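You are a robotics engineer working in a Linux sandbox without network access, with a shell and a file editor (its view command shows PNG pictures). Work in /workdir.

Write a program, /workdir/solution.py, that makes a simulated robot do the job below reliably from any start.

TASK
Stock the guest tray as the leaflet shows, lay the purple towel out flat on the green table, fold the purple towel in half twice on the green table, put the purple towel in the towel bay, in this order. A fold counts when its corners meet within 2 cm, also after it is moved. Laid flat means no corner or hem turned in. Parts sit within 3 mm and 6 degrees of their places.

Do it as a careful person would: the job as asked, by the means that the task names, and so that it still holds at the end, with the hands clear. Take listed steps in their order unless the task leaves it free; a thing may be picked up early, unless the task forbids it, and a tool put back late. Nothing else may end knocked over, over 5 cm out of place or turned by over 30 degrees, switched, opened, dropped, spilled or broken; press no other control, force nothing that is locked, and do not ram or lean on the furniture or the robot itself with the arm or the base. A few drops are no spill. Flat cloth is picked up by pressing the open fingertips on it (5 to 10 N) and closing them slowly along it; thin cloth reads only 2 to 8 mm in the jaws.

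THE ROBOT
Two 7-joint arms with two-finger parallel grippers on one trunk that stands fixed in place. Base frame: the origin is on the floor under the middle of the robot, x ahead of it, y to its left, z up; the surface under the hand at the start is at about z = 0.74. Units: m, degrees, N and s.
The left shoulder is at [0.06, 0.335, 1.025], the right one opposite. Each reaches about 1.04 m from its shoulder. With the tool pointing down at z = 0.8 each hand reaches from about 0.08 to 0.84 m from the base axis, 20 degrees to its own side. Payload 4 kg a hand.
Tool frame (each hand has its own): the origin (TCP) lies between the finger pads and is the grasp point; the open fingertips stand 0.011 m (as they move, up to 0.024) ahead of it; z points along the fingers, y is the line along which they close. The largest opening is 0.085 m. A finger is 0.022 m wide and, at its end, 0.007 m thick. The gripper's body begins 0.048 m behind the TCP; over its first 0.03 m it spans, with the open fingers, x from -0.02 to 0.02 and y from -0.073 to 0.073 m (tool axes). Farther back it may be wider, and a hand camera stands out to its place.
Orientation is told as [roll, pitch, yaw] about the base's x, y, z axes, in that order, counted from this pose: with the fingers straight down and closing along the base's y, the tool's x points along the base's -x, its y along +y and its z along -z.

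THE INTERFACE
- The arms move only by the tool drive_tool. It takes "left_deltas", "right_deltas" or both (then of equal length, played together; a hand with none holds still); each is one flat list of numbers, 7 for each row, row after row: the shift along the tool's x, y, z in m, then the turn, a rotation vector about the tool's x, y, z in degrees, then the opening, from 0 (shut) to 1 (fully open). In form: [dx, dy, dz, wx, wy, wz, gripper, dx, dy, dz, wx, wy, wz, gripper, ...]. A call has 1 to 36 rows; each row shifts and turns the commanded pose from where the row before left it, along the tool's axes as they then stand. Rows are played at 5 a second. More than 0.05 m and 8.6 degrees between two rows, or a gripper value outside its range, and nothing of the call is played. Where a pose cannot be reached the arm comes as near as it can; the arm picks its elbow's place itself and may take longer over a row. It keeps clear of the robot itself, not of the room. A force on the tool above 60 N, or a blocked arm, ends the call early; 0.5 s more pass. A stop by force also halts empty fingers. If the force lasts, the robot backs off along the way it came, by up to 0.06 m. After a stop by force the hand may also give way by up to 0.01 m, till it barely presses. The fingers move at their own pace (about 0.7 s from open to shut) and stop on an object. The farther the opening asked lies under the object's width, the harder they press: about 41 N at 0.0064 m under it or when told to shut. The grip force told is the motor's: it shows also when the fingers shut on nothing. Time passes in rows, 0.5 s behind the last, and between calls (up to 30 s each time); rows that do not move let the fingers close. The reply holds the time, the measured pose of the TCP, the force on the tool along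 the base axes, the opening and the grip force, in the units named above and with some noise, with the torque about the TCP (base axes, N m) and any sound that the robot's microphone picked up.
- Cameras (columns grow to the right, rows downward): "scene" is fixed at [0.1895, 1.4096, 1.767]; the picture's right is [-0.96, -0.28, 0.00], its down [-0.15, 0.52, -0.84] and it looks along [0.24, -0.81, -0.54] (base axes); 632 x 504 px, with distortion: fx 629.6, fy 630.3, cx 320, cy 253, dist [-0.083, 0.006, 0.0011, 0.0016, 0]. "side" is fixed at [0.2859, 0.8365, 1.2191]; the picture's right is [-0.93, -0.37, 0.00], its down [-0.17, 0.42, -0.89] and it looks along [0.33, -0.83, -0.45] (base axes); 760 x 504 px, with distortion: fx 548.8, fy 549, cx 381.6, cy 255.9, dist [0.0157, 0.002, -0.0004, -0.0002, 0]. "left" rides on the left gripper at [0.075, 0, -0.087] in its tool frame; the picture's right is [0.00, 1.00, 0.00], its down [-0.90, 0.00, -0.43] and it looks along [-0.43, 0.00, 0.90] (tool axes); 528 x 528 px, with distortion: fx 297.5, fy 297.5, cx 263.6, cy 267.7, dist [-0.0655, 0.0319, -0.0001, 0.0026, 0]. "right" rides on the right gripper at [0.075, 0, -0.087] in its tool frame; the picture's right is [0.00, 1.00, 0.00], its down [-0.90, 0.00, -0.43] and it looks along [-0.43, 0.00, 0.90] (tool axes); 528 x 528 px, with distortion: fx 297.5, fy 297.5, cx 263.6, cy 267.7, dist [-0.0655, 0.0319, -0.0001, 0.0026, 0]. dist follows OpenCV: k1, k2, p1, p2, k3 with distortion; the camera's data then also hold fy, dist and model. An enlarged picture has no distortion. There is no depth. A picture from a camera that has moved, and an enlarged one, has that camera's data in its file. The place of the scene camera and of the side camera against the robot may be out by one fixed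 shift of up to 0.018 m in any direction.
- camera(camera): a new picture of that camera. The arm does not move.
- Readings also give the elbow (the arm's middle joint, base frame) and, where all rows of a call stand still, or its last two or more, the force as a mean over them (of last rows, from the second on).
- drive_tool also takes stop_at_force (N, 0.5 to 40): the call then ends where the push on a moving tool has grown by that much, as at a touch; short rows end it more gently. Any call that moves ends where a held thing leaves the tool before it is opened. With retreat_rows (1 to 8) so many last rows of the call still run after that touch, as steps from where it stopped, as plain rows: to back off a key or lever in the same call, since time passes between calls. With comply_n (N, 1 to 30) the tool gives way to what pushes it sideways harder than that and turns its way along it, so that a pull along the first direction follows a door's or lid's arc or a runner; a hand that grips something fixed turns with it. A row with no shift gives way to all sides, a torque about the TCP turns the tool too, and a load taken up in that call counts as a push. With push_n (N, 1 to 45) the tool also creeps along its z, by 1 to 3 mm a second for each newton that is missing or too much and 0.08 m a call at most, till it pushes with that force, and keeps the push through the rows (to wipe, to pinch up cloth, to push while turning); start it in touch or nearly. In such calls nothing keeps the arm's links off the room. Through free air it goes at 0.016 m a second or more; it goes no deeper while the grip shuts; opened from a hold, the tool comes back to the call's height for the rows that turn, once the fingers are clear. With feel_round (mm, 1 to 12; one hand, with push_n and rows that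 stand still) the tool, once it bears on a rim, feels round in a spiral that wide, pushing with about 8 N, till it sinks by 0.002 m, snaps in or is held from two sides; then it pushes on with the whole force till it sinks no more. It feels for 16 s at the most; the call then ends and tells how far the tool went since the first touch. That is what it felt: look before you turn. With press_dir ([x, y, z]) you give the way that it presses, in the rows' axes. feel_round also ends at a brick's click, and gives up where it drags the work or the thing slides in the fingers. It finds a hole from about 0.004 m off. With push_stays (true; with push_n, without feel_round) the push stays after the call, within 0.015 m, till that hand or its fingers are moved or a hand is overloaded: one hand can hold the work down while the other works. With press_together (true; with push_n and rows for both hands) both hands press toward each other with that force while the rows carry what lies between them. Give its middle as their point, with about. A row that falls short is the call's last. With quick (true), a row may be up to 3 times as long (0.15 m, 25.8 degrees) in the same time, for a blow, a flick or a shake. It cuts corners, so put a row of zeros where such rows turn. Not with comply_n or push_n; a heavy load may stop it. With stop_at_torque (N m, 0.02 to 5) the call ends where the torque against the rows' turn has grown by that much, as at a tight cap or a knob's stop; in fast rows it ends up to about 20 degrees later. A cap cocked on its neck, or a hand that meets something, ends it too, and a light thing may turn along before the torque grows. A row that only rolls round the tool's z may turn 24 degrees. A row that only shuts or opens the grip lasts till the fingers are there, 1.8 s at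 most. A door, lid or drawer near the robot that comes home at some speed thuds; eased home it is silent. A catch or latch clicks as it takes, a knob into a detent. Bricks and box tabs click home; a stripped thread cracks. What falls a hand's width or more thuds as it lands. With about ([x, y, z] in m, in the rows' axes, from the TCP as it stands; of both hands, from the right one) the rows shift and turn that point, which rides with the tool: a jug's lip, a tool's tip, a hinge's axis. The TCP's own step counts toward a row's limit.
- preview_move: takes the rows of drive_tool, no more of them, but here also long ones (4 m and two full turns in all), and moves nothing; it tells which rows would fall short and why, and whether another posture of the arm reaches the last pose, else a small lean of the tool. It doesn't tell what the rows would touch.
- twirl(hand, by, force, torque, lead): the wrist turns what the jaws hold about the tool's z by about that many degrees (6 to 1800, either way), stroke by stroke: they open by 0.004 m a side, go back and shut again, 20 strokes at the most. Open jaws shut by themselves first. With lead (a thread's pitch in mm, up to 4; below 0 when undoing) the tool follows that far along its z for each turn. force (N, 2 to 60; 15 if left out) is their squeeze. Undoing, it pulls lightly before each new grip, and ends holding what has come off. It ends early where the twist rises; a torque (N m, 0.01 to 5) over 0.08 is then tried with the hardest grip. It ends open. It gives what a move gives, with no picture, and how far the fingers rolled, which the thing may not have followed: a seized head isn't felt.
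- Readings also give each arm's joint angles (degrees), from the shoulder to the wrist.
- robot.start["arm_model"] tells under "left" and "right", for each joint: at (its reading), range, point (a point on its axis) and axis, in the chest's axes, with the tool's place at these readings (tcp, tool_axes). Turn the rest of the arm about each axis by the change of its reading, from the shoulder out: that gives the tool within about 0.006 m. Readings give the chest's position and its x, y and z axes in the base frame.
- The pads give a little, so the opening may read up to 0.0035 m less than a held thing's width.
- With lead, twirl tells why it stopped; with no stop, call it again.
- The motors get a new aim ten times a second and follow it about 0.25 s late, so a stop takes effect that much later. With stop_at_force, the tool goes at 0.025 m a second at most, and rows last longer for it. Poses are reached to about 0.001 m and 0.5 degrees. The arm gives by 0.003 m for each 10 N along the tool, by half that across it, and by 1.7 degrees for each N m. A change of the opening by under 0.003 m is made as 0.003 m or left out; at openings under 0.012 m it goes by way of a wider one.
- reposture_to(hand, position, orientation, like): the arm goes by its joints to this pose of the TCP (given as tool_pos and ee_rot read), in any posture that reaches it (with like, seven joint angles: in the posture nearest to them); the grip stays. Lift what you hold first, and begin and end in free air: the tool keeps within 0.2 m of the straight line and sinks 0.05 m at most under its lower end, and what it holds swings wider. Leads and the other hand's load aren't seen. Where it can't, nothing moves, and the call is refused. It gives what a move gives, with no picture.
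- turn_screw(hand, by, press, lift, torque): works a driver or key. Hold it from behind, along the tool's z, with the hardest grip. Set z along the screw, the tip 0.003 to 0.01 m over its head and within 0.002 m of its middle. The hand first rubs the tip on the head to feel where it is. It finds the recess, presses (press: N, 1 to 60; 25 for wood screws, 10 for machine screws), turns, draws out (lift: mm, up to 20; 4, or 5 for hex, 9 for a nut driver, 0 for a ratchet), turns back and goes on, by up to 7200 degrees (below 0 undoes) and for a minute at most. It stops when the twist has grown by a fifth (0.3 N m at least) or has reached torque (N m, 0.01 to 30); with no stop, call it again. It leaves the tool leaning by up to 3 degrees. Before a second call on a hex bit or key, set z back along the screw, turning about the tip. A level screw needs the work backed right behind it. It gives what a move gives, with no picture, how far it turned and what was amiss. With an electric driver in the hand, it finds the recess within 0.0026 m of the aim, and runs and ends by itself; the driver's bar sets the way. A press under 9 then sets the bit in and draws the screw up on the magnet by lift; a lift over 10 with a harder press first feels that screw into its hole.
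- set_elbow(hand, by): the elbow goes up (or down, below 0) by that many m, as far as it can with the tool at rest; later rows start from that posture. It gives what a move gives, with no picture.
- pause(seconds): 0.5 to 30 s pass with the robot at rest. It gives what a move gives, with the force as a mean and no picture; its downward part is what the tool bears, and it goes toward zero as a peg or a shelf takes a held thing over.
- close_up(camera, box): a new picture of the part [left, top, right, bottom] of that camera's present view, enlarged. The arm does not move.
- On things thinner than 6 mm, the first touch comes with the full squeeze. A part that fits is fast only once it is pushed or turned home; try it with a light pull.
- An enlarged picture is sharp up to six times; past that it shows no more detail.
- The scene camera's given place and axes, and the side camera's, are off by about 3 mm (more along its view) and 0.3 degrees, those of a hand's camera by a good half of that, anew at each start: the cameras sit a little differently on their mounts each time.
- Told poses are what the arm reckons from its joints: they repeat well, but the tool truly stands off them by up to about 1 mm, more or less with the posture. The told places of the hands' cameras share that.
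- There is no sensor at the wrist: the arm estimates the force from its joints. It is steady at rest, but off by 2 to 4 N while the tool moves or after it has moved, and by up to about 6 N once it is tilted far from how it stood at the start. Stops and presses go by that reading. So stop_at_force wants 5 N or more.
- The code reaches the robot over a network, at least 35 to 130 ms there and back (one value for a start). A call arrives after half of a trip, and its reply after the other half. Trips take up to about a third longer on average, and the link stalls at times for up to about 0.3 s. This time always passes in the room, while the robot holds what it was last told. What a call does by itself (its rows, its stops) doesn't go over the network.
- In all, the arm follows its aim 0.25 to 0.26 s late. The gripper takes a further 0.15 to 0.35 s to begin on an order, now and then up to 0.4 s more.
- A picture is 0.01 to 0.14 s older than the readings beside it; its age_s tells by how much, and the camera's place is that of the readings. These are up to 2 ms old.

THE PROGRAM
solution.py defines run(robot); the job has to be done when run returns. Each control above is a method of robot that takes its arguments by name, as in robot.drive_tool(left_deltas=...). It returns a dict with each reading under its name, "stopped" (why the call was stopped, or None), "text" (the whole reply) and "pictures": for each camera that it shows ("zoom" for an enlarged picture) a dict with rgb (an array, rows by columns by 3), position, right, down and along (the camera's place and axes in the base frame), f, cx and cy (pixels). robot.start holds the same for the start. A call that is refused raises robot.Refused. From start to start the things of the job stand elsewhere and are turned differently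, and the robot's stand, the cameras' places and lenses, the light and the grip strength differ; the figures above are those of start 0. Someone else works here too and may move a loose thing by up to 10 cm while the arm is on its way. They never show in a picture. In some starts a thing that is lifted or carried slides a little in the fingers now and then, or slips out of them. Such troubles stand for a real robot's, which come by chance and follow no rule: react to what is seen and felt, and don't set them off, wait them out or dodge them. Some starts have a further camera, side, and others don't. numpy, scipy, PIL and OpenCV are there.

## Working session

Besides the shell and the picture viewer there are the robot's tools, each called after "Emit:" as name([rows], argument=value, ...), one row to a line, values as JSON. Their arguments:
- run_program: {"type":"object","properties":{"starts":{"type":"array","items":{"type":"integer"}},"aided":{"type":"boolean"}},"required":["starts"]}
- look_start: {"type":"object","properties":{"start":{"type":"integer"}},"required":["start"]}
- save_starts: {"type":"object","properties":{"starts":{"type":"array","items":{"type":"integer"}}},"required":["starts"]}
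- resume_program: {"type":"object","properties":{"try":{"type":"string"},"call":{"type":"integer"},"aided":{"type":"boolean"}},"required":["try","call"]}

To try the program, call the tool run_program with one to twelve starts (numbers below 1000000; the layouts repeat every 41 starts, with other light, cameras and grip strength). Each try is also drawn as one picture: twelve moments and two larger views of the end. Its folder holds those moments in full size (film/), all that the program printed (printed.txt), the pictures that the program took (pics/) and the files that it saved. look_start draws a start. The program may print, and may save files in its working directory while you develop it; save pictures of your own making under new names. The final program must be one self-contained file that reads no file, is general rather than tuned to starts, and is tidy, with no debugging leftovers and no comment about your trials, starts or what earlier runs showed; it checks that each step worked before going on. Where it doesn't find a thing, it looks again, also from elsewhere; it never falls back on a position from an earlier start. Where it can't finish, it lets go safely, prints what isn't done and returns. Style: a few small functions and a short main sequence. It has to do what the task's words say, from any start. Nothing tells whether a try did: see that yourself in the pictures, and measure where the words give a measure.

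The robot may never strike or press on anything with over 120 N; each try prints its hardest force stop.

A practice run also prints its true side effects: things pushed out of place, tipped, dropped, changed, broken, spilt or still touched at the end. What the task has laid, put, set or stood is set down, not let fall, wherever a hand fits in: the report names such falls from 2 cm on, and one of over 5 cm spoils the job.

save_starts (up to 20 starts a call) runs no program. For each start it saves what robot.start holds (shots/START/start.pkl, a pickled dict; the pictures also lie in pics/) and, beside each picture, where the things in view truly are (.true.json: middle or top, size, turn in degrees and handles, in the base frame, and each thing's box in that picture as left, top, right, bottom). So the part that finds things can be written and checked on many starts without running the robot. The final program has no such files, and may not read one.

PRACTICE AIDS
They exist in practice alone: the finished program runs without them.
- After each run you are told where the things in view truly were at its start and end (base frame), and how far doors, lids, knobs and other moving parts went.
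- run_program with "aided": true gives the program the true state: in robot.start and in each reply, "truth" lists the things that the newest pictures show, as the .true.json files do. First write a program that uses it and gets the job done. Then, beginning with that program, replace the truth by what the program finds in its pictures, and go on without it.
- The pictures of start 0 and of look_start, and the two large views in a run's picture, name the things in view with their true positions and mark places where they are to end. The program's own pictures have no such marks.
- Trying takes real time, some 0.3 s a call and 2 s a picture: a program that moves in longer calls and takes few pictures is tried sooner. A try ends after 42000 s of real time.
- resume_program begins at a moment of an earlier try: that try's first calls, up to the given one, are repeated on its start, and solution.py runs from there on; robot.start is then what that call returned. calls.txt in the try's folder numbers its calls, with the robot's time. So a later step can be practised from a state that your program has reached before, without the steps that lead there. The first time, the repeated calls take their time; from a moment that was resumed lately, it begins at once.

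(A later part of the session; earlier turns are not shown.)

```bash
cd /workdir && cat src/e_scene.py src/f_planning.py
```

```text
# ---------------------------------------------------------------- the scene

@dataclass(eq=False)
class Thing:
    name: str
    shape: Shape
    frame: np.ndarray = None  # where it was last seen
    lost: bool = True

    @property
    def middle(self):
        return place(self.frame, self.shape.middle)

    def covers(self, points):
        """Whether points lie within its footprint."""
        return self.frame is not None and (abs(place(inverse(self.frame), points)) < self.shape.size / 2)[..., :2].all(-1)


@dataclass(eq=False)
class Part(Thing):
    seat: tuple = None  # where it belongs, in the tray's frame (mm)
    rim: float = TRAY_TOP  # the height at which it enters its seat (mm)
    pinch: float = 0  # how high above its foot the fingertips end (mm)
    width: float = None  # what the jaws close on, if it is round (mm)
    seated: bool = False

    @property
    def depth(self):
        """How far it goes into its seat."""
        return (self.rim - self.seat[2]) / 1000


def parts_in_order():
    """The leaflet's steps."""
    return [Part('cup', CUP, seat=(*CUP_HOLE, 14), pinch=52, width=56),
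            Part('lid', LID, seat=(*CUP_HOLE, 83), rim=89, pinch=15.5, width=15),
            *[Part('toothbrush box', BOX, seat=(*slot, 5), pinch=126) for slot in BOX_SLOTS],
            Part('soap dish', DISH, seat=(*DISH_RECESS, 21), pinch=9),
            Part('soap', SOAP, seat=(*DISH_RECESS, 24), rim=39, pinch=16),
            Part('shampoo', BLUE_BOTTLE, seat=(*BOTTLE_HOLES[0], 5), pinch=50, width=30),
            Part('body wash', PINK_BOTTLE, seat=(*BOTTLE_HOLES[1], 5), pinch=50, width=30)]


LOOKOUTS = [((0.41, 0.14), (0.41, -0.2)), ((0.61, 0.28), (0.63, -0.36)), ((0.45, 0.38), (0.48, -0.52))]
TOUR_SHIFTS = [(0, 0), (0, -0.03), (0.06, -0.08), (-0.03, 0.07)]
LEVEL = (20, 20, 1, 0.2, 0.2, 5)
LOOSE = (10, 10, 4, 8, 8, 15)
TIPPED = [turn(Y, 90), turn(X, 90), turn(X, 180)]


class Scene:
    """What the hand cameras have shown of the table and the things on it."""

    def __init__(self, arms):
        self.arms = arms
        self.tray, self.board, self.leaflet = Thing('tray', TRAY), Thing('board', BOARD), Thing('leaflet', LEAFLET)
        self.parts = parts_in_order()
        self.holders = []
        self.mounts, self.balances = {}, {}
        self.table = self.bare = self.towel = np.zeros(GRID.shape[:2], bool)
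        self.tours = 0

    def shoot(self, hand):
        picture = self.arms.call('camera', camera=hand.name)['pictures'][hand.name]
        hand.resume()
        return picture, hand.aim, min(hand.reading('width'), JAWS)

    def look(self, hand):
        return View(*self.shoot(hand), self.mounts[hand], self.balances[hand])

    def lookout(self, hand, spot, height=1.1):
        """A pose from which the hand's camera looks out over the table."""
        point = np.array([*spot, height])
        return tool_pose(point, heading(point - hand.shoulder) + 30 * hand.side)

    def tour(self):
        """Pictures from all lookouts, taken from somewhat other places on each tour."""
        shift = TOUR_SHIFTS[self.tours % len(TOUR_SHIFTS)]
        self.tours += 1
        shots = {hand: [] for hand in self.arms.hands}
        for spots in LOOKOUTS:
            for hand, spot in zip(self.arms.hands, spots):
                travel(self, hand, within_reach(hand, self.lookout(hand, np.add(spot, shift))), JAWS)
            self.arms.play()
            for hand in self.arms.hands:
                shots[hand].append(self.shoot(hand))
        return shots

    def settle_in(self):
        """Take a known posture, calibrate both cameras and find everything."""
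        for hand, spot in zip(self.arms.hands, LOOKOUTS[0]):
            hand.reposture(self.lookout(hand, spot))
        shots = self.tour()
        for hand, taken in shots.items():
            self.mounts[hand] = camera_mount(taken)
            table = np.median([View(*shot, self.mounts[hand]).table_colour() for shot in taken], axis=0)
            self.balances[hand] = np.array([0.6, 0.75, 0.66]) / table
        self.survey(shots)
        self.holders = [Thing('holder', HOLDER, part.frame) for part in self.parts if part.shape is BOX and not part.lost]

    def survey(self, shots):
        """Find everything in the pictures of a tour."""
        views = [View(*shot, self.mounts[hand], self.balances[hand]) for hand in shots for shot in shots[hand]]
        self.map_table(views)
        for thing in (self.tray, self.board):
            self.update(thing, views)
        if self.leaflet.lost:
            self.find_leaflet(views)
        for part in sorted(self.parts, key=lambda part: part.lost):
            if part.seated:
                part.frame = pose(self.seat(part)[:3, 3], part.frame[:3, :3])
            else:
                self.update(part, views)

    def seat(self, part):
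        return self.tray.frame @ pose(np.array(part.seat) / 1000)

    @property
    def bay(self):
        return self.tray.frame @ pose(np.array([*BAY, 5]) / 1000)

    def map_table(self, views):
        """Renew, where these views show it, the maps of the table top, its bare parts and the towel."""
        seen = np.any([view.sees(GRID) for view in views], axis=0)
        green = overhead(views, [view.coloured(TABLE_COLOUR) for view in views], GRID) > 0.3
        purple = overhead(views, [view.coloured(TOWEL_COLOUR) for view in views], GRID + 0.01 * Z) > 0.4
        if not self.table.any():
            self.table = cv2.fillConvexPoly(np.uint8(self.table), cv2.convexHull(cv2.findNonZero(np.uint8(largest(green)))), 1) > 0
        self.bare = np.where(seen, green, self.bare) & self.table
        self.towel = largest(np.where(seen, purple, self.towel) & self.table)

    def find_leaflet(self, views):
        """Its foot is the longest edge of a large white patch that faces the robot."""
        white = overhead(views, [view.coloured(LEAFLET.colour) for view in views], GRID) > 0.5
        patch = largest(ndimage.binary_closing(white & self.table & (GRID[..., 0] > 0.55), iterations=2))
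        if patch.sum() * CELL ** 2 > 0.01:
            corners = polygon(patch)
            sides = [(a, b) for a, b in zip(corners, np.roll(corners, -1, axis=0)) if abs(heading(b - a) + 90) < 40]
            for a, b in sorted(sides, key=lambda side: distance(*side))[-1:]:
                guess = pose((a + b) / 2, turn(Z, heading(b - a))) @ pose(Y * LEAFLET.size[1] / 2)
                self.leaflet.frame, self.leaflet.lost = match(LEAFLET, [guess], views, 0.04, LEVEL)[1], False

    def others(self, part):
        """The middles of the parts that this one must not be taken for."""
        return [other.middle for other in self.parts
                if other is not part and not other.lost and {other.shape, part.shape} != {DISH, SOAP}]

    def sightings(self, thing, views):
        """Matches for a thing: first where it was, then farther off, and for a part in any attitude."""
        shape = thing.shape
        if isinstance(thing, Part):
            yield from self.part_sightings(thing, views)
        elif thing.frame is None:
            yield max(search(shape, views, self.table, np.eye(3), TABLE, LEVEL, 3), key=by_score, default=(0, None))
        else:
            views = [view.without(part for part in self.parts if part.seated) for view in views]
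            yield match(shape, [thing.frame], views, 0.01, LEVEL)
            yield match(shape, rocked(shape, thing.frame, np.outer(range(-45, 46, 5), Z)), views, 0.13, LEVEL)

    def part_sightings(self, part, views):
        shape, shun, zone = part.shape, self.others(part), ndimage.binary_dilation(self.table, iterations=6)
        if part.frame is not None:
            yield match(shape.lit(part.frame), [part.frame], views, 0.012, LOOSE, shun)
        for floor in (TABLE + 0.005, TABLE + 0.025):
            yield from search(shape, views, zone, np.eye(3), floor, LOOSE, 14 if shape is LID else 6, shun)
            for tips in (TIPPED[:2 if shape.symmetry else 1], TIPPED[2:]):
                for found in zip(*(search(shape, views, zone, tip, floor, LOOSE, 3, shun) for tip in tips)):
                    score, frame = max(found, key=by_score)
                    yield 0.9 * score, frame

    def update(self, thing, views):
        """Find a thing in these views. One that is out of their sight stays as it was known."""
        if thing.frame is not None and not thing.lost:
            points = place(thing.frame, thing.shape.points)
            if max(view.sees(points).mean() for view in views) < 0.7:
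                return
        score, frame = best_of(self.sightings(thing, views))
        note('update', thing.name, round(score, 2), frame is not None and show(frame))  #dev
        thing.lost = score < LIKELY
        if not thing.lost:
            thing.frame = by_print(frame, views) if thing.shape is BOX and lies(frame) else frame


def largest(mask):
    labels, count = ndimage.label(ndimage.binary_opening(mask))
    return labels == 1 + np.argmax(np.bincount(labels.ravel(), minlength=2)[1:])


def polygon(mask, tolerance=0.008):
    """The corners of the convex outline of a patch of the table's grid, counterclockwise."""
    hull = cv2.convexHull(np.float32(GRID[mask][:, :2]))
    return np.insert(np.float64(cv2.approxPolyDP(hull, tolerance, True)[:, 0]), 2, TABLE, axis=1)


# ---------------------------------------------------------------- planning

BACK_OFF = 0.065
PICK_ROOM, PUT_ROOM = 0.016, 0.009  # how much wider than a part the jaws open
RIGHT_HAND_LIMIT = 0.16  # how far to the left the right hand fetches a part
LEANS = sorted(range(-165, 181, 15), key=abs)


@lru_cache(maxsize=None)
def hand_points(millimetres):
    """Points all over the gripper's surface at this opening."""
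    points = []
    for low, high in hand_blocks(millimetres / 1000):
        spacing = 0.007 if high[2] > -0.02 else 0.014
        grid = np.array(list(itertools.product(*(np.linspace(a, b, 2 + int((b - a) / spacing)) for a, b in zip(low, high)))))
        points.append(grid[(np.isclose(grid, low) | np.isclose(grid, high)).any(1)])
    return np.vstack(points)


def backed(tool, by=BACK_OFF):
    return tool @ pose(-Z * by)


def at_least(tool, height):
    return moved(tool, Z * max(0, height - tool[2, 3]))


class Obstacles:
    """Everything known to be in a hand's way, as boxes and upright cylinders."""

    def __init__(self, scene, but=None, towel=False):
        self.blocks = [(pose((0, 0, -0.5)), np.array([0.17, 0.6, 0.4]), 0)]  # the robot's own stand
        for thing in [scene.tray, scene.board, scene.leaflet, *scene.holders, *scene.parts]:
            if thing.frame is not None and thing is not but:
                for block in thing.shape.blocks or thing.shape.solids:
                    half = np.ptp(block, axis=0) / 2
                    self.add(thing.frame @ pose(block.min(0) + half), half, 0 if thing.shape.symmetry else half[0])
        if towel and scene.towel.any():
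            middle, size, yaw = cv2.minAreaRect(np.float32(GRID[scene.towel][:, :2]))
            self.add(pose((*middle, TABLE), turn(Z, yaw)), np.array([size[0] / 2, size[1] / 2, 0.04]), 0.02)

    def add(self, frame, half, corner):
        self.blocks.append((inverse(frame), half, corner))

    def gaps(self, points):
        """How near the points come to the table and to each block."""
        middle = (points.min(0) + points.max(0)) / 2
        radius = distance(points.max(0), middle)
        gaps = [points[:, 2].min() - TABLE]
        for into, half, corner in self.blocks:
            if np.linalg.norm(np.maximum(abs(place(into, middle)) - half, 0)) < radius + 0.03:
                x, y, z = (abs(place(into, points)) - half + (corner, corner, 0)).T
                side = np.hypot(np.maximum(x, 0), np.maximum(y, 0)) - corner
                gaps.append(np.hypot(np.maximum(side, 0), np.maximum(z, 0)).min())
        return np.array(gaps)


def travel(scene, hand, goal, opening=None):
    """Queue a move to a pose, no higher than it takes to pass over everything."""
    obstacles = Obstacles(scene, but=hand.load, towel=True)
    points = hand_points(round(1000 * max(hand.opening, opening or 0)))
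    if hand.load:
        points = np.vstack([points, place(hand.held, hand.load.shape.points[::3])])
    for height in np.arange(min(hand.aim[2, 3], goal[2, 3]), 1.16, 0.015):
        up, over = at_least(hand.aim, height), at_least(goal, height)
        way = [up] + hand.path(up, hand.yaw, over, 0.025)[0]
        if all(0.255 < hand.posture(tool)[1] and obstacles.gaps(place(tool, points)).min() > 0.018 for tool in way):
            break
    for corner in (up, over, goal):
        if not np.allclose(corner, hand.aim, atol=1e-5):
            hand.go(within_reach(hand, corner), opening, 0.025 if hand.load else 0.045).step(hand.aim)
    return hand


def within_reach(hand, tool):
    """The pose, drawn in toward the shoulder if the arm is too short for it."""
    while hand.posture(tool)[1] > 0.73:
        tool = moved(tool, 0.003 * unit(flat(hand.shoulder - backed(tool, WRIST_TO_TOOL)[:3, 3])))
    return tool


@dataclass
class Plan:
    """A way to move a part: the tool's pose in the part's frame, and the part's pose at the end."""
    cost: float
    hand: Hand
    grip: np.ndarray
    width: float
    goal: np.ndarray


def grips(part, lean):
    """(tool pose in the part's frame, width) for each direction in which the jaws can close on it."""
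    sine, cosine, middle = abs(np.sin(np.radians(lean))), np.cos(np.radians(lean)), part.shape.middle
    tips = middle + (Z * (part.pinch + 8 * sine) / 1000 - middle) * cosine
    for angle in range(0, 360, 90 if part.shape.symmetry else 15):
        width = part.width / 1000 if part.width else part.shape.size[1 - angle // 90 % 2]
        past_axis = (min(width, 0.056) - 0.015) / 4 * sine ** 2
        yield backed(pose(tips, turn(Z, angle) @ turn(Y, lean) @ DOWN), tip_ahead(width) - past_axis), width


class Planner:
    """Chooses how to take hold of one part, so that the hand is clear both there and at the goal."""

    def __init__(self, scene, part):
        self.scene, self.part, self.costs = scene, part, {}
        self.obstacles = Obstacles(scene, but=part)

    def cost(self, hand, tool, width, room):
        key = hand, width, room, (np.round(tool, 3) + 0.0).tobytes()
        if key not in self.costs:
            self.costs[key] = np.inf
            if tool[2, 2] < -0.2 and hand.reaches(tool) and hand.reaches(backed(tool)):
                opened = hand_points(round(1000 * min(width + room, JAWS)))
                points = [place(backed(tool, by), opened) for by in (0, 0.03, BACK_OFF)]
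                gaps = self.obstacles.gaps(np.vstack(points + [place(tool, hand_points(round(1000 * width)))]))
                if gaps.min() > 0.0008:
                    _, span, _, _, winding = hand.posture(tool)
                    self.costs[key] = (2 * np.square(np.maximum(1 - gaps / 0.015, 0)).sum()
                                       + max(abs(winding) - 160, 0) / 40 + max(span - 0.69, 0) * 10)
        return self.costs[key]

    def viewing(self, tool, goal):
        """What it costs if the camera at this pose has a poor view of the seat and the tray."""
        camera, hole = place(tool, CAMERA_MOUNT) + Z * self.part.depth, goal[:3, 3] + Z * self.part.depth
        hidden = self.obstacles.gaps(np.linspace(camera, hole, 30)[:-6]).min() < 0.003
        return 2.5 * hidden + angle_between(flat(tool[:3, 0]), flat(self.scene.tray.middle - hole)) / 90

    def plans(self, hand, start, goals, seating=False):
        """The possible plans to take the part from a pose to one of the goals, best first."""
        found = []
        for lean in LEANS:
            if found and min(plan.cost for plan in found) < abs(lean) / 15 + 1.5:
                break
            for grip, width in grips(self.part, lean):
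                pick = start @ grip
                if abs(pick[2, 1]) > 0.4 or np.isinf(self.cost(hand, pick, width, PICK_ROOM)):
                    continue
                yaw = hand.unwound(pick)
                cost = (self.cost(hand, pick, width, PICK_ROOM) + abs(lean) / 20 + abs(yaw - hand.yaw) / 500
                        + 2 * abs(pick[2, 1]) + max(angle_between(pick[:3, 2], -Z) - 45, 0) / 20)
                for goal in goals:
                    put = goal @ grip
                    total = cost + self.cost(hand, put, width, PUT_ROOM)
                    if np.isfinite(total):
                        total += abs(hand.unwound(put) - yaw) / 400 + (self.viewing(put, goal) if seating else 0)
                        found.append(Plan(total, hand, grip, width, goal))
        return sorted(found, key=lambda plan: plan.cost)

    def to_seat(self, start):
        """The best plan for the right hand to take the part from this pose to its seat, if any."""
        seat, shape = self.scene.seat(self.part), self.part.shape
        goals = [seat @ pose(rotation=turn(Z, spin)) for spin in range(0, 360, 360 if shape.label else shape.symmetry or 15)]
        return next(iter(self.plans(self.scene.arms.right, start, goals, seating=True)), None)

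    def to_relay(self):
        """The best plan to stand the part where the right hand can take it on from, if any."""
        for spot in relay_spots(self.scene, self.part):
            goals = [pose(spot, turn(Z, yaw)) for yaw in range(0, 360, 15)]
            for hand in self.scene.arms.hands:
                plans = self.plans(hand, self.part.frame, goals)
                distinct = list({id(plan.goal): plan for plan in plans[::-1]}.values())
                distinct = sorted(distinct, key=lambda plan: plan.cost)[:24 if self.part.shape.label else 12 if self.part.shape.symmetry else 1]
                pairs = [(plan, self.to_seat(plan.goal)) for plan in distinct]
                if any(onward for _, onward in pairs):
                    return min(pairs, key=lambda pair: pair[0].cost + (pair[1].cost if pair[1] else np.inf))[0]
        return None

    def to_turn_over(self):
        """A plan that lays an awkward part down on its side, turned so that it can be stood up."""
        for spot in relay_spots(self.scene, self.part):
            goals = [resting(self.part.shape, turn(Z, yaw) @ tip, spot, TABLE) for yaw in range(0, 360, 30) for tip in TIPPED[:2]]
            upright = [pose(spot, turn(Z, yaw)) for yaw in range(0, 360, 30)]
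            goals = [goal for goal in goals if any(self.plans(hand, goal, upright) for hand in self.scene.arms.hands)]
            for hand in self.scene.arms.hands:
                for plan in self.plans(hand, self.part.frame, goals):
                    return plan
        return None


def relay_spots(scene, part):
    """Bare spots of the table that both hands reach, the roomiest first."""
    bare = scene.bare.copy()
    for other in scene.parts:
        if other.frame is not None:
            near = np.linalg.norm(flat(GRID - other.middle), axis=-1) < 0.04
            bare = bare | near & scene.table & ~scene.towel if other is part and part.frame[2, 3] < TABLE + 0.003 else bare & ~near
    room = ndimage.distance_transform_edt(ndimage.binary_closing(bare, iterations=2)) * CELL
    worth = np.minimum(room, 0.07) + 0.2 * np.minimum(ndimage.distance_transform_edt(scene.table) * CELL, 0.12)
    worth -= 0.04 * abs(GRID[..., 1] - (scene.tray.middle[1] + 0.42)) + 0.1 * np.maximum(GRID[..., 0] - 0.5, 0)
    for hand in scene.arms.hands:
        away = np.linalg.norm(flat(GRID - hand.shoulder), axis=-1)
        worth -= np.maximum(away - 0.66, 0) + np.maximum(0.33 - away, 0)
    worth[(room < 0.035) | (GRID[..., 1] > RIGHT_HAND_LIMIT - 0.01)] = -1
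    for _ in range(3):
        spot = GRID[np.unravel_index(worth.argmax(), worth.shape)]
        if worth.max() > -1:
            yield spot
        worth[np.linalg.norm(GRID - spot, axis=-1) < 0.06] = -1
```

```bash
cd /workdir && cat src/g_parts.py src/y_dev.py src/z_main.py
```

```text
# ---------------------------------------------------------------- stocking the tray

NUDGES = np.array([(0, 0, 0), (0, 0, 0), (1, 0, 0), (0, 1, 0), (-1, 0, 0), (0, -1, 0), (1, -1, 0), (-1, 1, 0), (1, 1, 0), (-1, -1, 0)]) * 0.0007


def tidied(part, frame):
    """A fitted pose made exact where the part plainly stands level. A round part keeps its spin, or is given one."""
    rotation = frame[:3, :3]
    if not part.shape.symmetry and lies(frame):
        rotation = turn(Z, heading(rotation[:, 2])) @ turn(Y, tilt_of(frame))
    elif not part.shape.symmetry:
        rotation = turn(swing(part.frame[:3, 2], rotation[:, 2])) @ part.frame[:3, :3]
    if tilt_of(frame) < 3:
        rotation = turn(swing(rotation[:, 2], Z)) @ rotation
    return pose(place(frame, part.shape.middle), rotation) @ pose(-part.shape.middle)


def close_look(scene, hand, part):
    """Fit the part from near by. One that rests on the table or board is fitted as just that."""
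    view, shape = scene.look(hand), part.shape.bare()
    score, frame = match(shape, [part.frame], [view], 0.012, LOOSE, scene.others(part))
    note('close', part.name, round(score, 2), show(frame))  #dev
    floor = TABLE + (BOARD.size[2] if scene.board.covers(place(frame, shape.middle)) else 0)
    rolls = [frame[:3, :3] @ turn(Z, roll) for roll in ((0, 90) if shape.symmetry and lies(frame) else (0,))]
    levels = [resting(shape, levelled(roll), place(frame, shape.middle), floor) for roll in rolls]
    level_score, level = match(shape, levels, [view], 0.008, (5, 5, 0.1, 0.1, 0.1, 10))
    note('  level', round(level_score, 2), show(level), truly(scene, part, level))  #dev
    if level_score > score - 0.06:
        score, frame = level_score, level
    keep(view, part.name + '_close', [(part.shape, frame)])  #dev
    if score < 0.5:
        raise Trouble(f'the {part.name} is no longer where it was')
    part.frame = tidied(part, frame)
    return view


def find_label(scene, hand, part):
    """Look at a standing bottle from one side after another, until its label has been seen."""
    for _ in range(4):
        planner = Planner(scene, part)
        tools = [part.frame @ grip for grip, width in grips(part, 0) if np.isfinite(planner.cost(hand, part.frame @ grip, width, PICK_ROOM))]
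        if not tools:
            return
        tool = min(tools, key=lambda tool: abs(angle_between(tool[:3, 0], -part.frame[:3, 1]) - 35))
        travel(scene, hand, backed(tool), part.shape.size[0] + PICK_ROOM).arrive()
        view = close_look(scene, hand, part)
        part.frame = by_label(part.shape, part.frame, view)
        note('label', show(part.frame), truly(scene, part, part.frame))  #dev
        if angle_between(flat(view.position - part.middle), -part.frame[:3, 1]) < 80:
            return


def squeeze(hand, part, width):
    """Close on a part no harder than it takes: a toothbrush box would be crushed by jaws that shut."""
    hand.grip(width - (0.0045 if part.shape is BOX else 0.0028))
    if hand.reading('grip_force') < 9:
        hand.grip(hand.opening - 0.0032)
    if abs(hand.reading('width') - width) > 0.004 or not hand.holds():
        raise Trouble(f'the fingers missed the {part.name}')


def pick(scene, part, plan, replan):
    """Hover over the part, look again, take hold of it and queue the lift."""
    hand = plan.hand
    for _ in range(3):
        hover = backed(part.frame @ plan.grip)
        travel(scene, hand, hover, min(plan.width + PICK_ROOM, JAWS)).arrive()
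        close_look(scene, hand, part)
        if not np.isfinite(Planner(scene, part).cost(hand, part.frame @ plan.grip, plan.width, PICK_ROOM)):
            plan = replan()
        if plan is None or plan.hand is not hand:
            raise Trouble(f'the {part.name} lies otherwise than it seemed')
        error = inverse(hover) @ backed(part.frame @ plan.grip)
        if np.linalg.norm(error[:3, 3]) < 0.03 and np.linalg.norm(rotvec(error[:3, :3])) < 25:
            break
    grasp = part.frame @ plan.grip
    hand.go(backed(grasp, BACK_OFF - 0.015), min(plan.width + PICK_ROOM, JAWS), 0.015).play()
    if hand.go(grasp, stride=0.005).play(stop_at_force=10):
        raise Trouble(f'the fingers met something over the {part.name}')
    squeeze(hand.go(grasp), part, plan.width)
    note('grip', part.name, plan.width, hand.reading('width'), hand.reading('grip_force'), rel(hand.measured(), grasp, grasp[:3, :3]), hand.reading('joint angles'))  #dev
    error = inverse(hand.aim) @ grasp  # the jaws make up for the rest of the arm's error
    hand.load, hand.held = part, pose(error[:3, 3] * (1, 0, 1), turn(Y, rotvec(error[:3, :3])[1])) @ inverse(plan.grip)
    part.seated = False
    DEV['fresh'] = True  #dev
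    hand.shift(0.024 * (part.frame[:3, 2] if tilt_of(part.frame) < 20 else Z), stride=0.012)
    return plan


def look_in_hand(hand, view):
    """Find how the held part sits in the jaws: at the height where it was, unless it has clearly slid."""
    tool, shape = hand.aim, hand.load.shape.bare()
    axes, expected = tool[:3, :3], tool @ hand.held
    score, frame = match(shape, [expected], [view], 0.002, (2, 0.6, 0.05, 0.4, 0.4, 0.3), axes=axes)
    slid = [moved(tool @ pose(rotation=turn(Y, angle)) @ hand.held, -Z * drop)
            for angle in range(-15, 16, 3) for drop in np.arange(0, 0.013, 0.002)]
    slid_score, slid_frame = match(shape, slid, [view], 0.003, (2, 0.6, 2, 0.5, 3, 0.5), axes=axes)
    note('in hand', hand.load.name, round(score, 2), rel(frame, expected, axes), '| slid', round(slid_score, 2), rel(slid_frame, expected, axes))  #dev
    note('   exp', truly(None, hand.load, expected), 'fit', truly(None, hand.load, frame)[9:27], 'slid', truly(None, hand.load, slid_frame)[9:27])  #dev
    if slid_score > score + 0.08 + 0.008 * angle_between(slid_frame[:3, 2], frame[:3, 2]):
        note('SLID')  #dev
        score, frame = slid_score, slid_frame
    if score > 0.35:
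        hand.held = inverse(tool) @ frame
    hand.load.frame = tool @ hand.held


def lower(hand, goal, force=7):
    """Go down until the held part bears on something; tells how far above the goal it ended."""
    hand.go(moved(goal, -0.008 * Z), stride=0.002).play(stop_at_force=force)
    return hand.aim[2, 3] - goal[2, 3]


def release(hand):
    """Open the jaws a little and queue the way back."""
    hand.load.frame = hand.aim @ hand.held
    hand.load = None
    hand.grip(hand.reading('width') + PUT_ROOM)
    hand.go(backed(hand.aim), stride=0.022)


def set_down(scene, hand, goal):
    """Carry the held part to a pose on the table and leave it there."""
    part = hand.load
    travel(scene, hand, moved(goal @ inverse(hand.held), 0.022 * Z)).play()
    view = scene.look(hand)
    keep(view, part.name + '_relay', [(part.shape, hand.aim @ hand.held)])  #dev
    look_in_hand(hand, view)
    tool = goal @ inverse(hand.held)
    hand.go(moved(tool, 0.008 * Z), stride=0.007).play()
    above = lower(hand, tool)
    note('set down', round(above * 1000, 1), hand.reading('force'))  #dev
    if above > 0.01:
        raise Trouble(f'something is in the way of the {part.name}')
    release(hand)
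    part.frame = goal


def put_aside(scene, hand):
    """Set the held part down on a free spot of the table, upright if the grip allows it."""
    part, grip = hand.load, inverse(hand.held)
    planner = Planner(scene, part)
    for tip, spot in itertools.product([np.eye(3), levelled((hand.aim @ hand.held)[:3, :3])], relay_spots(scene, part)):
        goals = [resting(part.shape, turn(Z, yaw) @ tip, spot, TABLE) for yaw in range(0, 360, 15)]
        costs = [planner.cost(hand, goal @ grip, hand.reading('width'), PUT_ROOM) + abs(hand.unwound(goal @ grip) - hand.yaw) / 400
                 for goal in goals]
        if np.isfinite(min(costs)):
            return set_down(scene, hand.shift(0.025 * Z, stride=0.012), goals[np.argmin(costs)])


def sight_tray(scene, view, spot, enough=0.7):
    """Fit the tray anew, so that a spot on its top (mm) is just where this view shows it."""
    rest = view.without(part for part in scene.parts if part.seated or part is scene.arms.right.load)
    score, frame = match(TRAY, [scene.tray.frame], [rest], 0.01, (5, 5, 0.5, 0.1, 0.1, 2))
    note('tray', round(score, 2), show(frame), 'moved', mm(10 * (frame - scene.tray.frame)[:2, 3]))  #dev
    if score < enough:
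        raise Trouble('the tray is no longer where it was')
    spot = np.array([*spot, TRAY_TOP]) / 1000
    seen = view.on_level(view.project(place(frame, spot)), TABLE + spot[2])
    scene.tray.frame = pose(seen, turn(Z, heading(frame[:3, 0]))) @ pose(-spot)


def sight_seat(scene, hand):
    """Fit the held part and the tray in one picture, so that they share the camera's errors."""
    view = scene.look(hand)
    look_in_hand(hand, view)
    keep(view, hand.load.name + '_seat', [(hand.load.shape, hand.load.frame), (TRAY, scene.tray.frame)])  #dev
    sight_tray(scene, view, hand.load.seat[:2])


def seat(scene, hand, spin):
    """Lower the held part into its seat in small steps; where it catches on the rim, look and try again."""
    part = hand.load

    def over(height, nudge=(0, 0, 0)):
        foot = moved(scene.seat(part) @ spin, Z * (part.depth + height) + flat(hand.aim[:3, :3] @ nudge))
        return foot @ inverse(hand.held)

    planned = over(-part.depth)
    travel(scene, hand, over(0.018)).arrive()
    sight_seat(scene, hand)
    for nudge in NUDGES:
        home = over(-part.depth)
        if angle_between(home[:3, 2], planned[:3, 2]) > 4 and np.isinf(Planner(scene, part).cost(hand, home, hand.reading('width'), PUT_ROOM)):
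            raise Trouble(f'the {part.name} has turned in the fingers')
        hand.go(over(0.008), stride=0.006).play()
        sight_seat(scene, hand)
        for height in (0.005, 0.003):
            hand.go(over(height, nudge)).play()
            note('   step', rel(hand.aim @ hand.held, over(height, nudge) @ hand.held, hand.aim[:3, :3]))  #dev
        if fault(part): lower(hand.go(over(0.0015, np.array([0.003, 0, 0]) * DEV['rng'].choice((1, -1)))), over(-part.depth), 9); return release(hand)  #dev
        home = over(-part.depth, nudge)
        above = lower(hand.go(over(0.0015, nudge)), home)
        note('lowered', part.name, round(above * 1000, 1), rel(hand.aim @ hand.held, home @ hand.held, hand.aim[:3, :3]), hand.reading('force'), hand.reading('joint angles'))  #dev
        if 0.0015 < above < 0.7 * part.depth:
            above = lower(hand, home, 11)
            note('  again', round(above * 1000, 1))  #dev
        if above < 0.45 * part.depth:
            return release(hand)
        if above > 0.7 * part.depth:
            hand.held = inverse(hand.aim) @ moved(hand.aim @ hand.held, Z * (part.depth - above))
        hand.shift(Z * max(0.004, part.depth - above), stride=0.004)
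    raise Trouble(f'the {part.name} would not go into its seat')


def check_seated(scene, hand, part):
    """Look from two places whether the part is in its seat, and not perched on the rim or cocked."""
    views, sideways = [scene.look(hand)], hand.aim[:3, 1]
    toward_shoulder = np.sign(sideways @ (hand.shoulder - hand.aim[:3, 3]))
    travel(scene, hand, within_reach(hand, moved(hand.aim, 0.07 * toward_shoulder * sideways + 0.04 * Z))).play()
    views.append(scene.look(hand))
    home = pose(scene.seat(part)[:3, 3], levelled(part.frame[:3, :3]))
    deep = part.depth > 0.01
    shape, cocked = part.shape.bare(above=part.depth * deep), 1 if deep else 4
    guesses = [moved(home, Z * part.depth * share) for share in ((0, 1) if deep else (0, 0.5, 1))]
    score, frame = match(shape, guesses, views, 0.005, (3, 3, 2, cocked, cocked, 3))
    off = place(frame, shape.middle) - place(home, shape.middle)
    one = match(shape, guesses, views[:1], 0.005, (3, 3, 2, cocked, cocked, 3))[1]  #dev
    note('check', part.name, round(score, 2), mm(off * 10), round(tilt_of(frame), 1), 'one view', mm((place(one, shape.middle) - place(home, shape.middle)) * 10), round(tilt_of(one), 1), truly(scene, part, frame))  #dev
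    for k, view in enumerate(views): keep(view, part.name + '_check%d' % k, [(part.shape, home)])  #dev
    part.seated = score > LIKELY and tilt_of(frame) < 4.5 and np.linalg.norm(flat(off)) < 0.004 and off[2] < 0.4 * part.depth
    part.frame = home if part.seated else frame
    if not part.seated:
        raise Trouble(f'the {part.name} does not sit in its place')


def park(scene, hand):
    travel(scene, hand, scene.lookout(hand, LOOKOUTS[-1][hand.side < 0]), JAWS).arrive()


def relay(scene, part):
    """Stand a part where the right hand can take it on from, or else turn it so that it can be stood up."""
    left, right = scene.arms.hands
    planner = Planner(scene, part)
    plan = planner.to_relay() or (planner.to_turn_over() if tilt_of(part.frame) > 45 else None)
    if plan is None:
        raise Trouble(f'neither hand can get at the {part.name}')
    note('relay', part.name, plan.hand.name, round(plan.cost, 2), show(plan.goal), 'grip', show(plan.grip))  #dev
    if plan.hand is left and min(plan.goal[1, 3], part.frame[1, 3]) - right.aim[1, 3] < 0.33:
        park(scene, right)
    plan = pick(scene, part, plan, lambda: Planner(scene, part).to_relay())
    set_down(scene, plan.hand, plan.goal)
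    if plan.hand is left:
        park(scene, left)


def seating_plan(scene, part):
    """How the right hand can take the part to its seat from where it stands, if it can."""
    part.frame = tidied(part, part.frame)
    if tilt_of(part.frame) > 1 or part.frame[1, 3] > RIGHT_HAND_LIMIT:
        return None
    if part.shape.label:
        find_label(scene, scene.arms.right, part)
    return Planner(scene, part).to_seat(part.frame)


def stock(scene, part):
    """Bring one part to its seat: by way of a relay spot, unless the right hand can take it as it stands."""
    left, right = scene.arms.hands
    scene.update(part, [scene.look(left)])
    for thing in (scene.tray, part):
        if thing.lost:
            raise Trouble(f'the {thing.name} is not to be seen')
    for _ in range(4):
        if plan := seating_plan(scene, part):
            break
        relay(scene, part)
    else:
        raise Trouble(f'the {part.name} could not be stood up')
    note('seat', part.name, round(plan.cost, 2), 'grip', show(plan.grip))  #dev
    plan = pick(scene, part, plan, lambda: Planner(scene, part).to_seat(part.frame))
    seat(scene, right, pose(rotation=scene.seat(part)[:3, :3].T @ plan.goal[:3, :3]))
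    right.play()
    check_seated(scene, right, part)
import time, pickle, traceback  #dev
DEV = {'n': 0, 't0': time.time(), 'scene': None, 'last': {}}  #dev
def show(T):  #dev
    return '%s yaw %.1f tilt %.1f' % (np.round(T[:3, 3] * 1000, 1), heading(T[:3, 0]), angle_between(T[:3, 2], Z))  #dev
def note(*a):  #dev
    s = DEV['scene']  #dev
    if s: print('[%d %.0f %.0f]' % (DEV['n'], s.arms.latest['clock'], time.time() - DEV['t0']), *a, file=open('log.txt', 'a'), flush=True)  #dev
def watch(scene):  #dev
    DEV['rng'] = np.random.default_rng(int(abs(sum(scene.arms.latest['left_tool_pos'])) * 1e4)); DEV['scene'] = scene; call = scene.arms.call  #dev
    def spy(control, **k):  #dev
        DEV['n'] += 1; r = call(control, **k)  #dev
        if control == 'camera': DEV['shot'] = r['pictures'][k['camera']]  #dev
        for t in r.get('truth') or []:  #dev
            if 'centre' in t:  #dev
                old = DEV['last'].setdefault(t['name'], []); held = [h.load.name for h in scene.arms.hands if h.load]  #dev
                if old and min(distance(o, t['centre']) for o in old) > 0.01 and not held and DEV['n'] > 3 and 'towel' not in t['name']: note('TRUTH moved', t['name'], t['centre'], t.get('yaw'), t.get('tilt'))  #dev
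                old.append(t['centre'])  #dev
        DEV['truth'] = r.get('truth') or DEV.get('truth'); DEV['all'] = (DEV.get('all', []) + [(DEV['n'], r.get('truth'))] * (control == 'camera'))[-6:]  #dev
        return r  #dev
    scene.arms.call = spy  #dev
def truly(scene, part, frame):  #dev
    m = place(frame, part.shape.middle); ts = [t for t in DEV.get('truth') or [] if 'centre' in t and 'size' in t and abs(t['size'][0] - part.shape.size[0]) < 0.0016 and abs(t['size'][2] - part.shape.size[2]) < 0.002]  #dev
    if not ts: return ''  #dev
    t = min(ts, key=lambda t: distance(m, t['centre'])); return 'TRUE err %s yaw %s tilt %s z %s' % (np.round((m - t['centre']) * 1000, 1), t['yaw'], t['tilt'], t['centre'][2])  #dev
def keep(view, name, items):  #dev
    s = DEV['scene']  #dev
    pickle.dump(dict(truth=DEV.get('truth'), widths={h.name: h.reading('width') for h in s.arms.hands}, rgb=np.uint8(np.clip(view.rgb * 200, 0, 255)), position=view.position, matrix=view.matrix, free=np.packbits(view.free), items=[([k for k, v in globals().items() if v is a][0], b) for a, b in items], held={h.name: h.held for h in s.arms.hands}, tools={h.name: h.measured() for h in s.arms.hands}), open('v%03d_%s.pkl' % (DEV['n'], name.replace(' ', '')), 'wb'))  #dev
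def rel(F, E, axes):  #dev
    return '%s r%s' % (np.round((F[:3, 3] - E[:3, 3]) @ axes * 1000, 1), np.round(rotvec(F[:3, :3] @ E[:3, :3].T) @ axes, 1))  #dev
def dump(scene):  #dev
    pickle.dump(dict(all=DEV.get('all'), latest={k: v for k, v in scene.arms.latest.items() if k != 'pictures'}, things=[(t.name, t.frame, t.lost, getattr(t, 'seated', None)) for t in [scene.tray, scene.board, scene.leaflet, *scene.parts]], holders=[t.frame for t in scene.holders], maps=[np.packbits(m > 0) for m in (scene.table, scene.bare, scene.towel)], mounts={h.name: m for h, m in scene.mounts.items()}, balances={h.name: m for h, m in scene.balances.items()}), open('s%03d.pkl' % DEV['n'], 'wb'))  #dev
def tnote(tag, what=None, views=None):  #dev
    s = DEV['scene']  #dev
    if not s: return  #dev
    if DEV['film'] and not views and (DEV['film'] is True or tag in DEV['film']):  #dev
        p = s.arms.robot.start['pictures']; cam = 'side' if 'side' in p else 'scene'; p = p[cam]  #dev
        low = min(s.arms.hands, key=lambda h: h.aim[2, 3]).aim[:3, 3]; c = np.array([p['right'], p['down'], p['along']]) @ (low - (0, 0, 0.04) - p['position'])  #dev
        u, v, h = p['f'] * c[0] / c[2] + p['cx'], p['f'] * c[1] / c[2] + p['cy'], p['f'] * 0.15 / c[2]; H, W = p['rgb'].shape[:2]  #dev
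        with suppress(Trouble): cv2.imwrite('t%03d_%s.jpg' % (DEV['n'], tag.replace(' ', '')), cv2.resize(s.arms.call('close_up', camera=cam, box=[int(max(0, u - 1.3 * h)), int(max(0, v - h)), int(min(W, u + 1.3 * h)), int(min(H, v + h))])['pictures']['zoom']['rgb'][..., 2::-1], (416, 320), interpolation=cv2.INTER_AREA))  #dev
    t = [t for t in DEV.get('truth') or [] if t['name'] == 'purple towel' and 'own_corners' in t]  #dev
    note('TOWEL', tag, *([np.int32(np.round(what.corners[:, :2] * 1000)).tolist(), np.int32(what.lengths * 1000), round(what.area, 4)] if views else [what or '']))  #dev
    if t: note('   true', np.int32(np.round(np.array(t[0]['own_corners']) * 1000)).tolist(), t[0]['lies_open'], t[0]['top_z'])  #dev
    if views: pickle.dump(dict(true=t and t[0]['own_corners'], towel=GRID[s.towel].mean(0), views=[(np.uint8(np.clip(v.rgb * 200, 0, 255)), v.position, v.matrix, np.packbits(v.free)) for v in views]), open('w%03d.pkl' % DEV['n'], 'wb'))  #dev
    if views:  #dev
        c = what.middle; g = c + np.arange(0.2, -0.2, -0.001)[:, None, None] * X + np.arange(0.2, -0.2, -0.001)[:, None] * Y + 0.01 * Z  #dev
        im = np.uint8(np.clip(overhead(views, [v.rgb * v.free[..., None] for v in views], g[..., None, :].repeat(1, 2)[:, :, 0]) if 0 else sum(sample(v.rgb * v.free[..., None], v.project(g)) for v in views) / np.maximum(sum(v.sees(g) * 1.0 for v in views), 1)[..., None], 0, 1) * 255).copy()  #dev
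        px = lambda q: (int(200 - (q[1] - c[1]) * 1000), int(200 - (q[0] - c[0]) * 1000))  #dev
        for q in what.corners: cv2.circle(im, px(q), 3, (255, 255, 0), 1)  #dev
        for q in (t[0]['own_corners'] if t else []): cv2.circle(im, px(q), 2, (255, 0, 0), -1)  #dev
        cv2.imwrite('t%03d_%s.jpg' % (DEV['n'], tag), im[..., ::-1])  #dev
def fault(part):  #dev
    if part.shape in (DISH, LID) and DEV['rng'].random() < DEV['faults'] and not DEV.get(part.name): DEV[part.name] = 1; note('INJECT fault', part.name); return True  #dev
def inject(arms, options):  #dev
    for hand in arms.hands:  #dev
        if DEV.get('fresh') and isinstance(hand.load, Part) and hand.rows:  #dev
            DEV['fresh'] = False; k = int(DEV['rng'].integers(5, 15)); n = DEV.setdefault('slips ' + hand.load.name, [0])  #dev
            if DEV['rng'].random() < DEV['slips'] and len(hand.rows) > k + 1 and n[0] < 2:  #dev
                n[0] += 1; rows = hand.rows[:k] + [r[:6] + [min(1, r[6] + 0.15)] for r in hand.rows[k:k + 2]]; hand.opening = rows[-1][6] * JAWS  #dev
                arms.call('drive_tool', **{hand.name + '_deltas': [float(v) for r in rows for v in r]}); hand.resume()  #dev
                note('INJECT slip', hand.load.name, 'row', k, show(hand.aim @ hand.held)); raise Trouble('injected slip')  #dev
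def dev_step(scene, step):  #dev
    try: persist(scene, *step[1:], attempts=5)  #dev
    except Trouble:  #dev
        note('GAVE UP', step[0])  #dev
        with suppress(Trouble): [free_hand(scene, h) for h in scene.arms.hands]; scene.survey(scene.tour())  #dev
def mm(a): return np.int32(np.round(np.array(a) * 1000)).tolist()  #dev

# ---------------------------------------------------------------- the job

def free_hand(scene, hand):
    """Set down whatever the hand holds, and draw the open jaws back."""
    hand.resume()
    if hand.holds() and isinstance(hand.load, Part):
        with suppress(Trouble):
            put_aside(scene, hand)
            hand.play()
    if hand.holds():
        hand.shift(Z * (TABLE - hand.aim[2, 3]), stride=0.004).play(stop_at_force=6)
    if hand.load:
        hand.load.frame, hand.load.lost, hand.load = None, True, None
    if hand.aim[2, 3] < 1:
        hand.grip(max(hand.reading('width') + PUT_ROOM, 0.025))
        hand.go(within_reach(hand, backed(hand.aim, 0.05)), stride=0.02).play()


def persist(scene, step, *arguments, attempts=4):
    """Do a step; after trouble, free the hands, look at everything afresh and try again."""
    for attempt in range(attempts):
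        try:
            if attempt:
                for hand in scene.arms.hands:
                    free_hand(scene, hand)
                scene.survey(scene.tour())
                dump(scene)  #dev
            return step(scene, *arguments)
        except (Trouble, ValueError) as trouble:
            note('Trouble:', repr(trouble) if isinstance(trouble, Trouble) else traceback.format_exc())  #dev
            print(f'Trouble: {trouble}')
    raise Trouble('too many attempts')


def clear_hands(scene):
    for hand in scene.arms.hands:
        with suppress(Trouble):
            free_hand(scene, hand)
            park(scene, hand)


def run(robot):
    scene = Scene(Arms(robot))
    watch(scene)  #dev
    steps = [(f'seat the {part.name}', stock, part) for part in scene.parts]
    steps += [('lay the towel flat and fold it', fold_toward), ('fold the towel again', fold_across),
              ('put the towel in the bay', stow), ('see the towel lie in the bay', check_stowed)]
    if DEV['only']: steps = [step for step in steps if any(word in step[0] for word in DEV['only'])]  #dev
    try:
        scene.settle_in()
        dump(scene)  #dev
        while steps:
            if DEV['goon']: dev_step(scene, steps.pop(0)); continue  #dev
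            persist(scene, *steps[0][1:], attempts=DEV['attempts'] if steps[0][1] is stock else 3)
            steps.pop(0)
    except (Trouble, ValueError) as trouble:
        print(f'Stopped ({trouble}). Not done: ' + '; '.join(step[0] for step in steps))
    clear_hands(scene)
    note('end')  #dev
```

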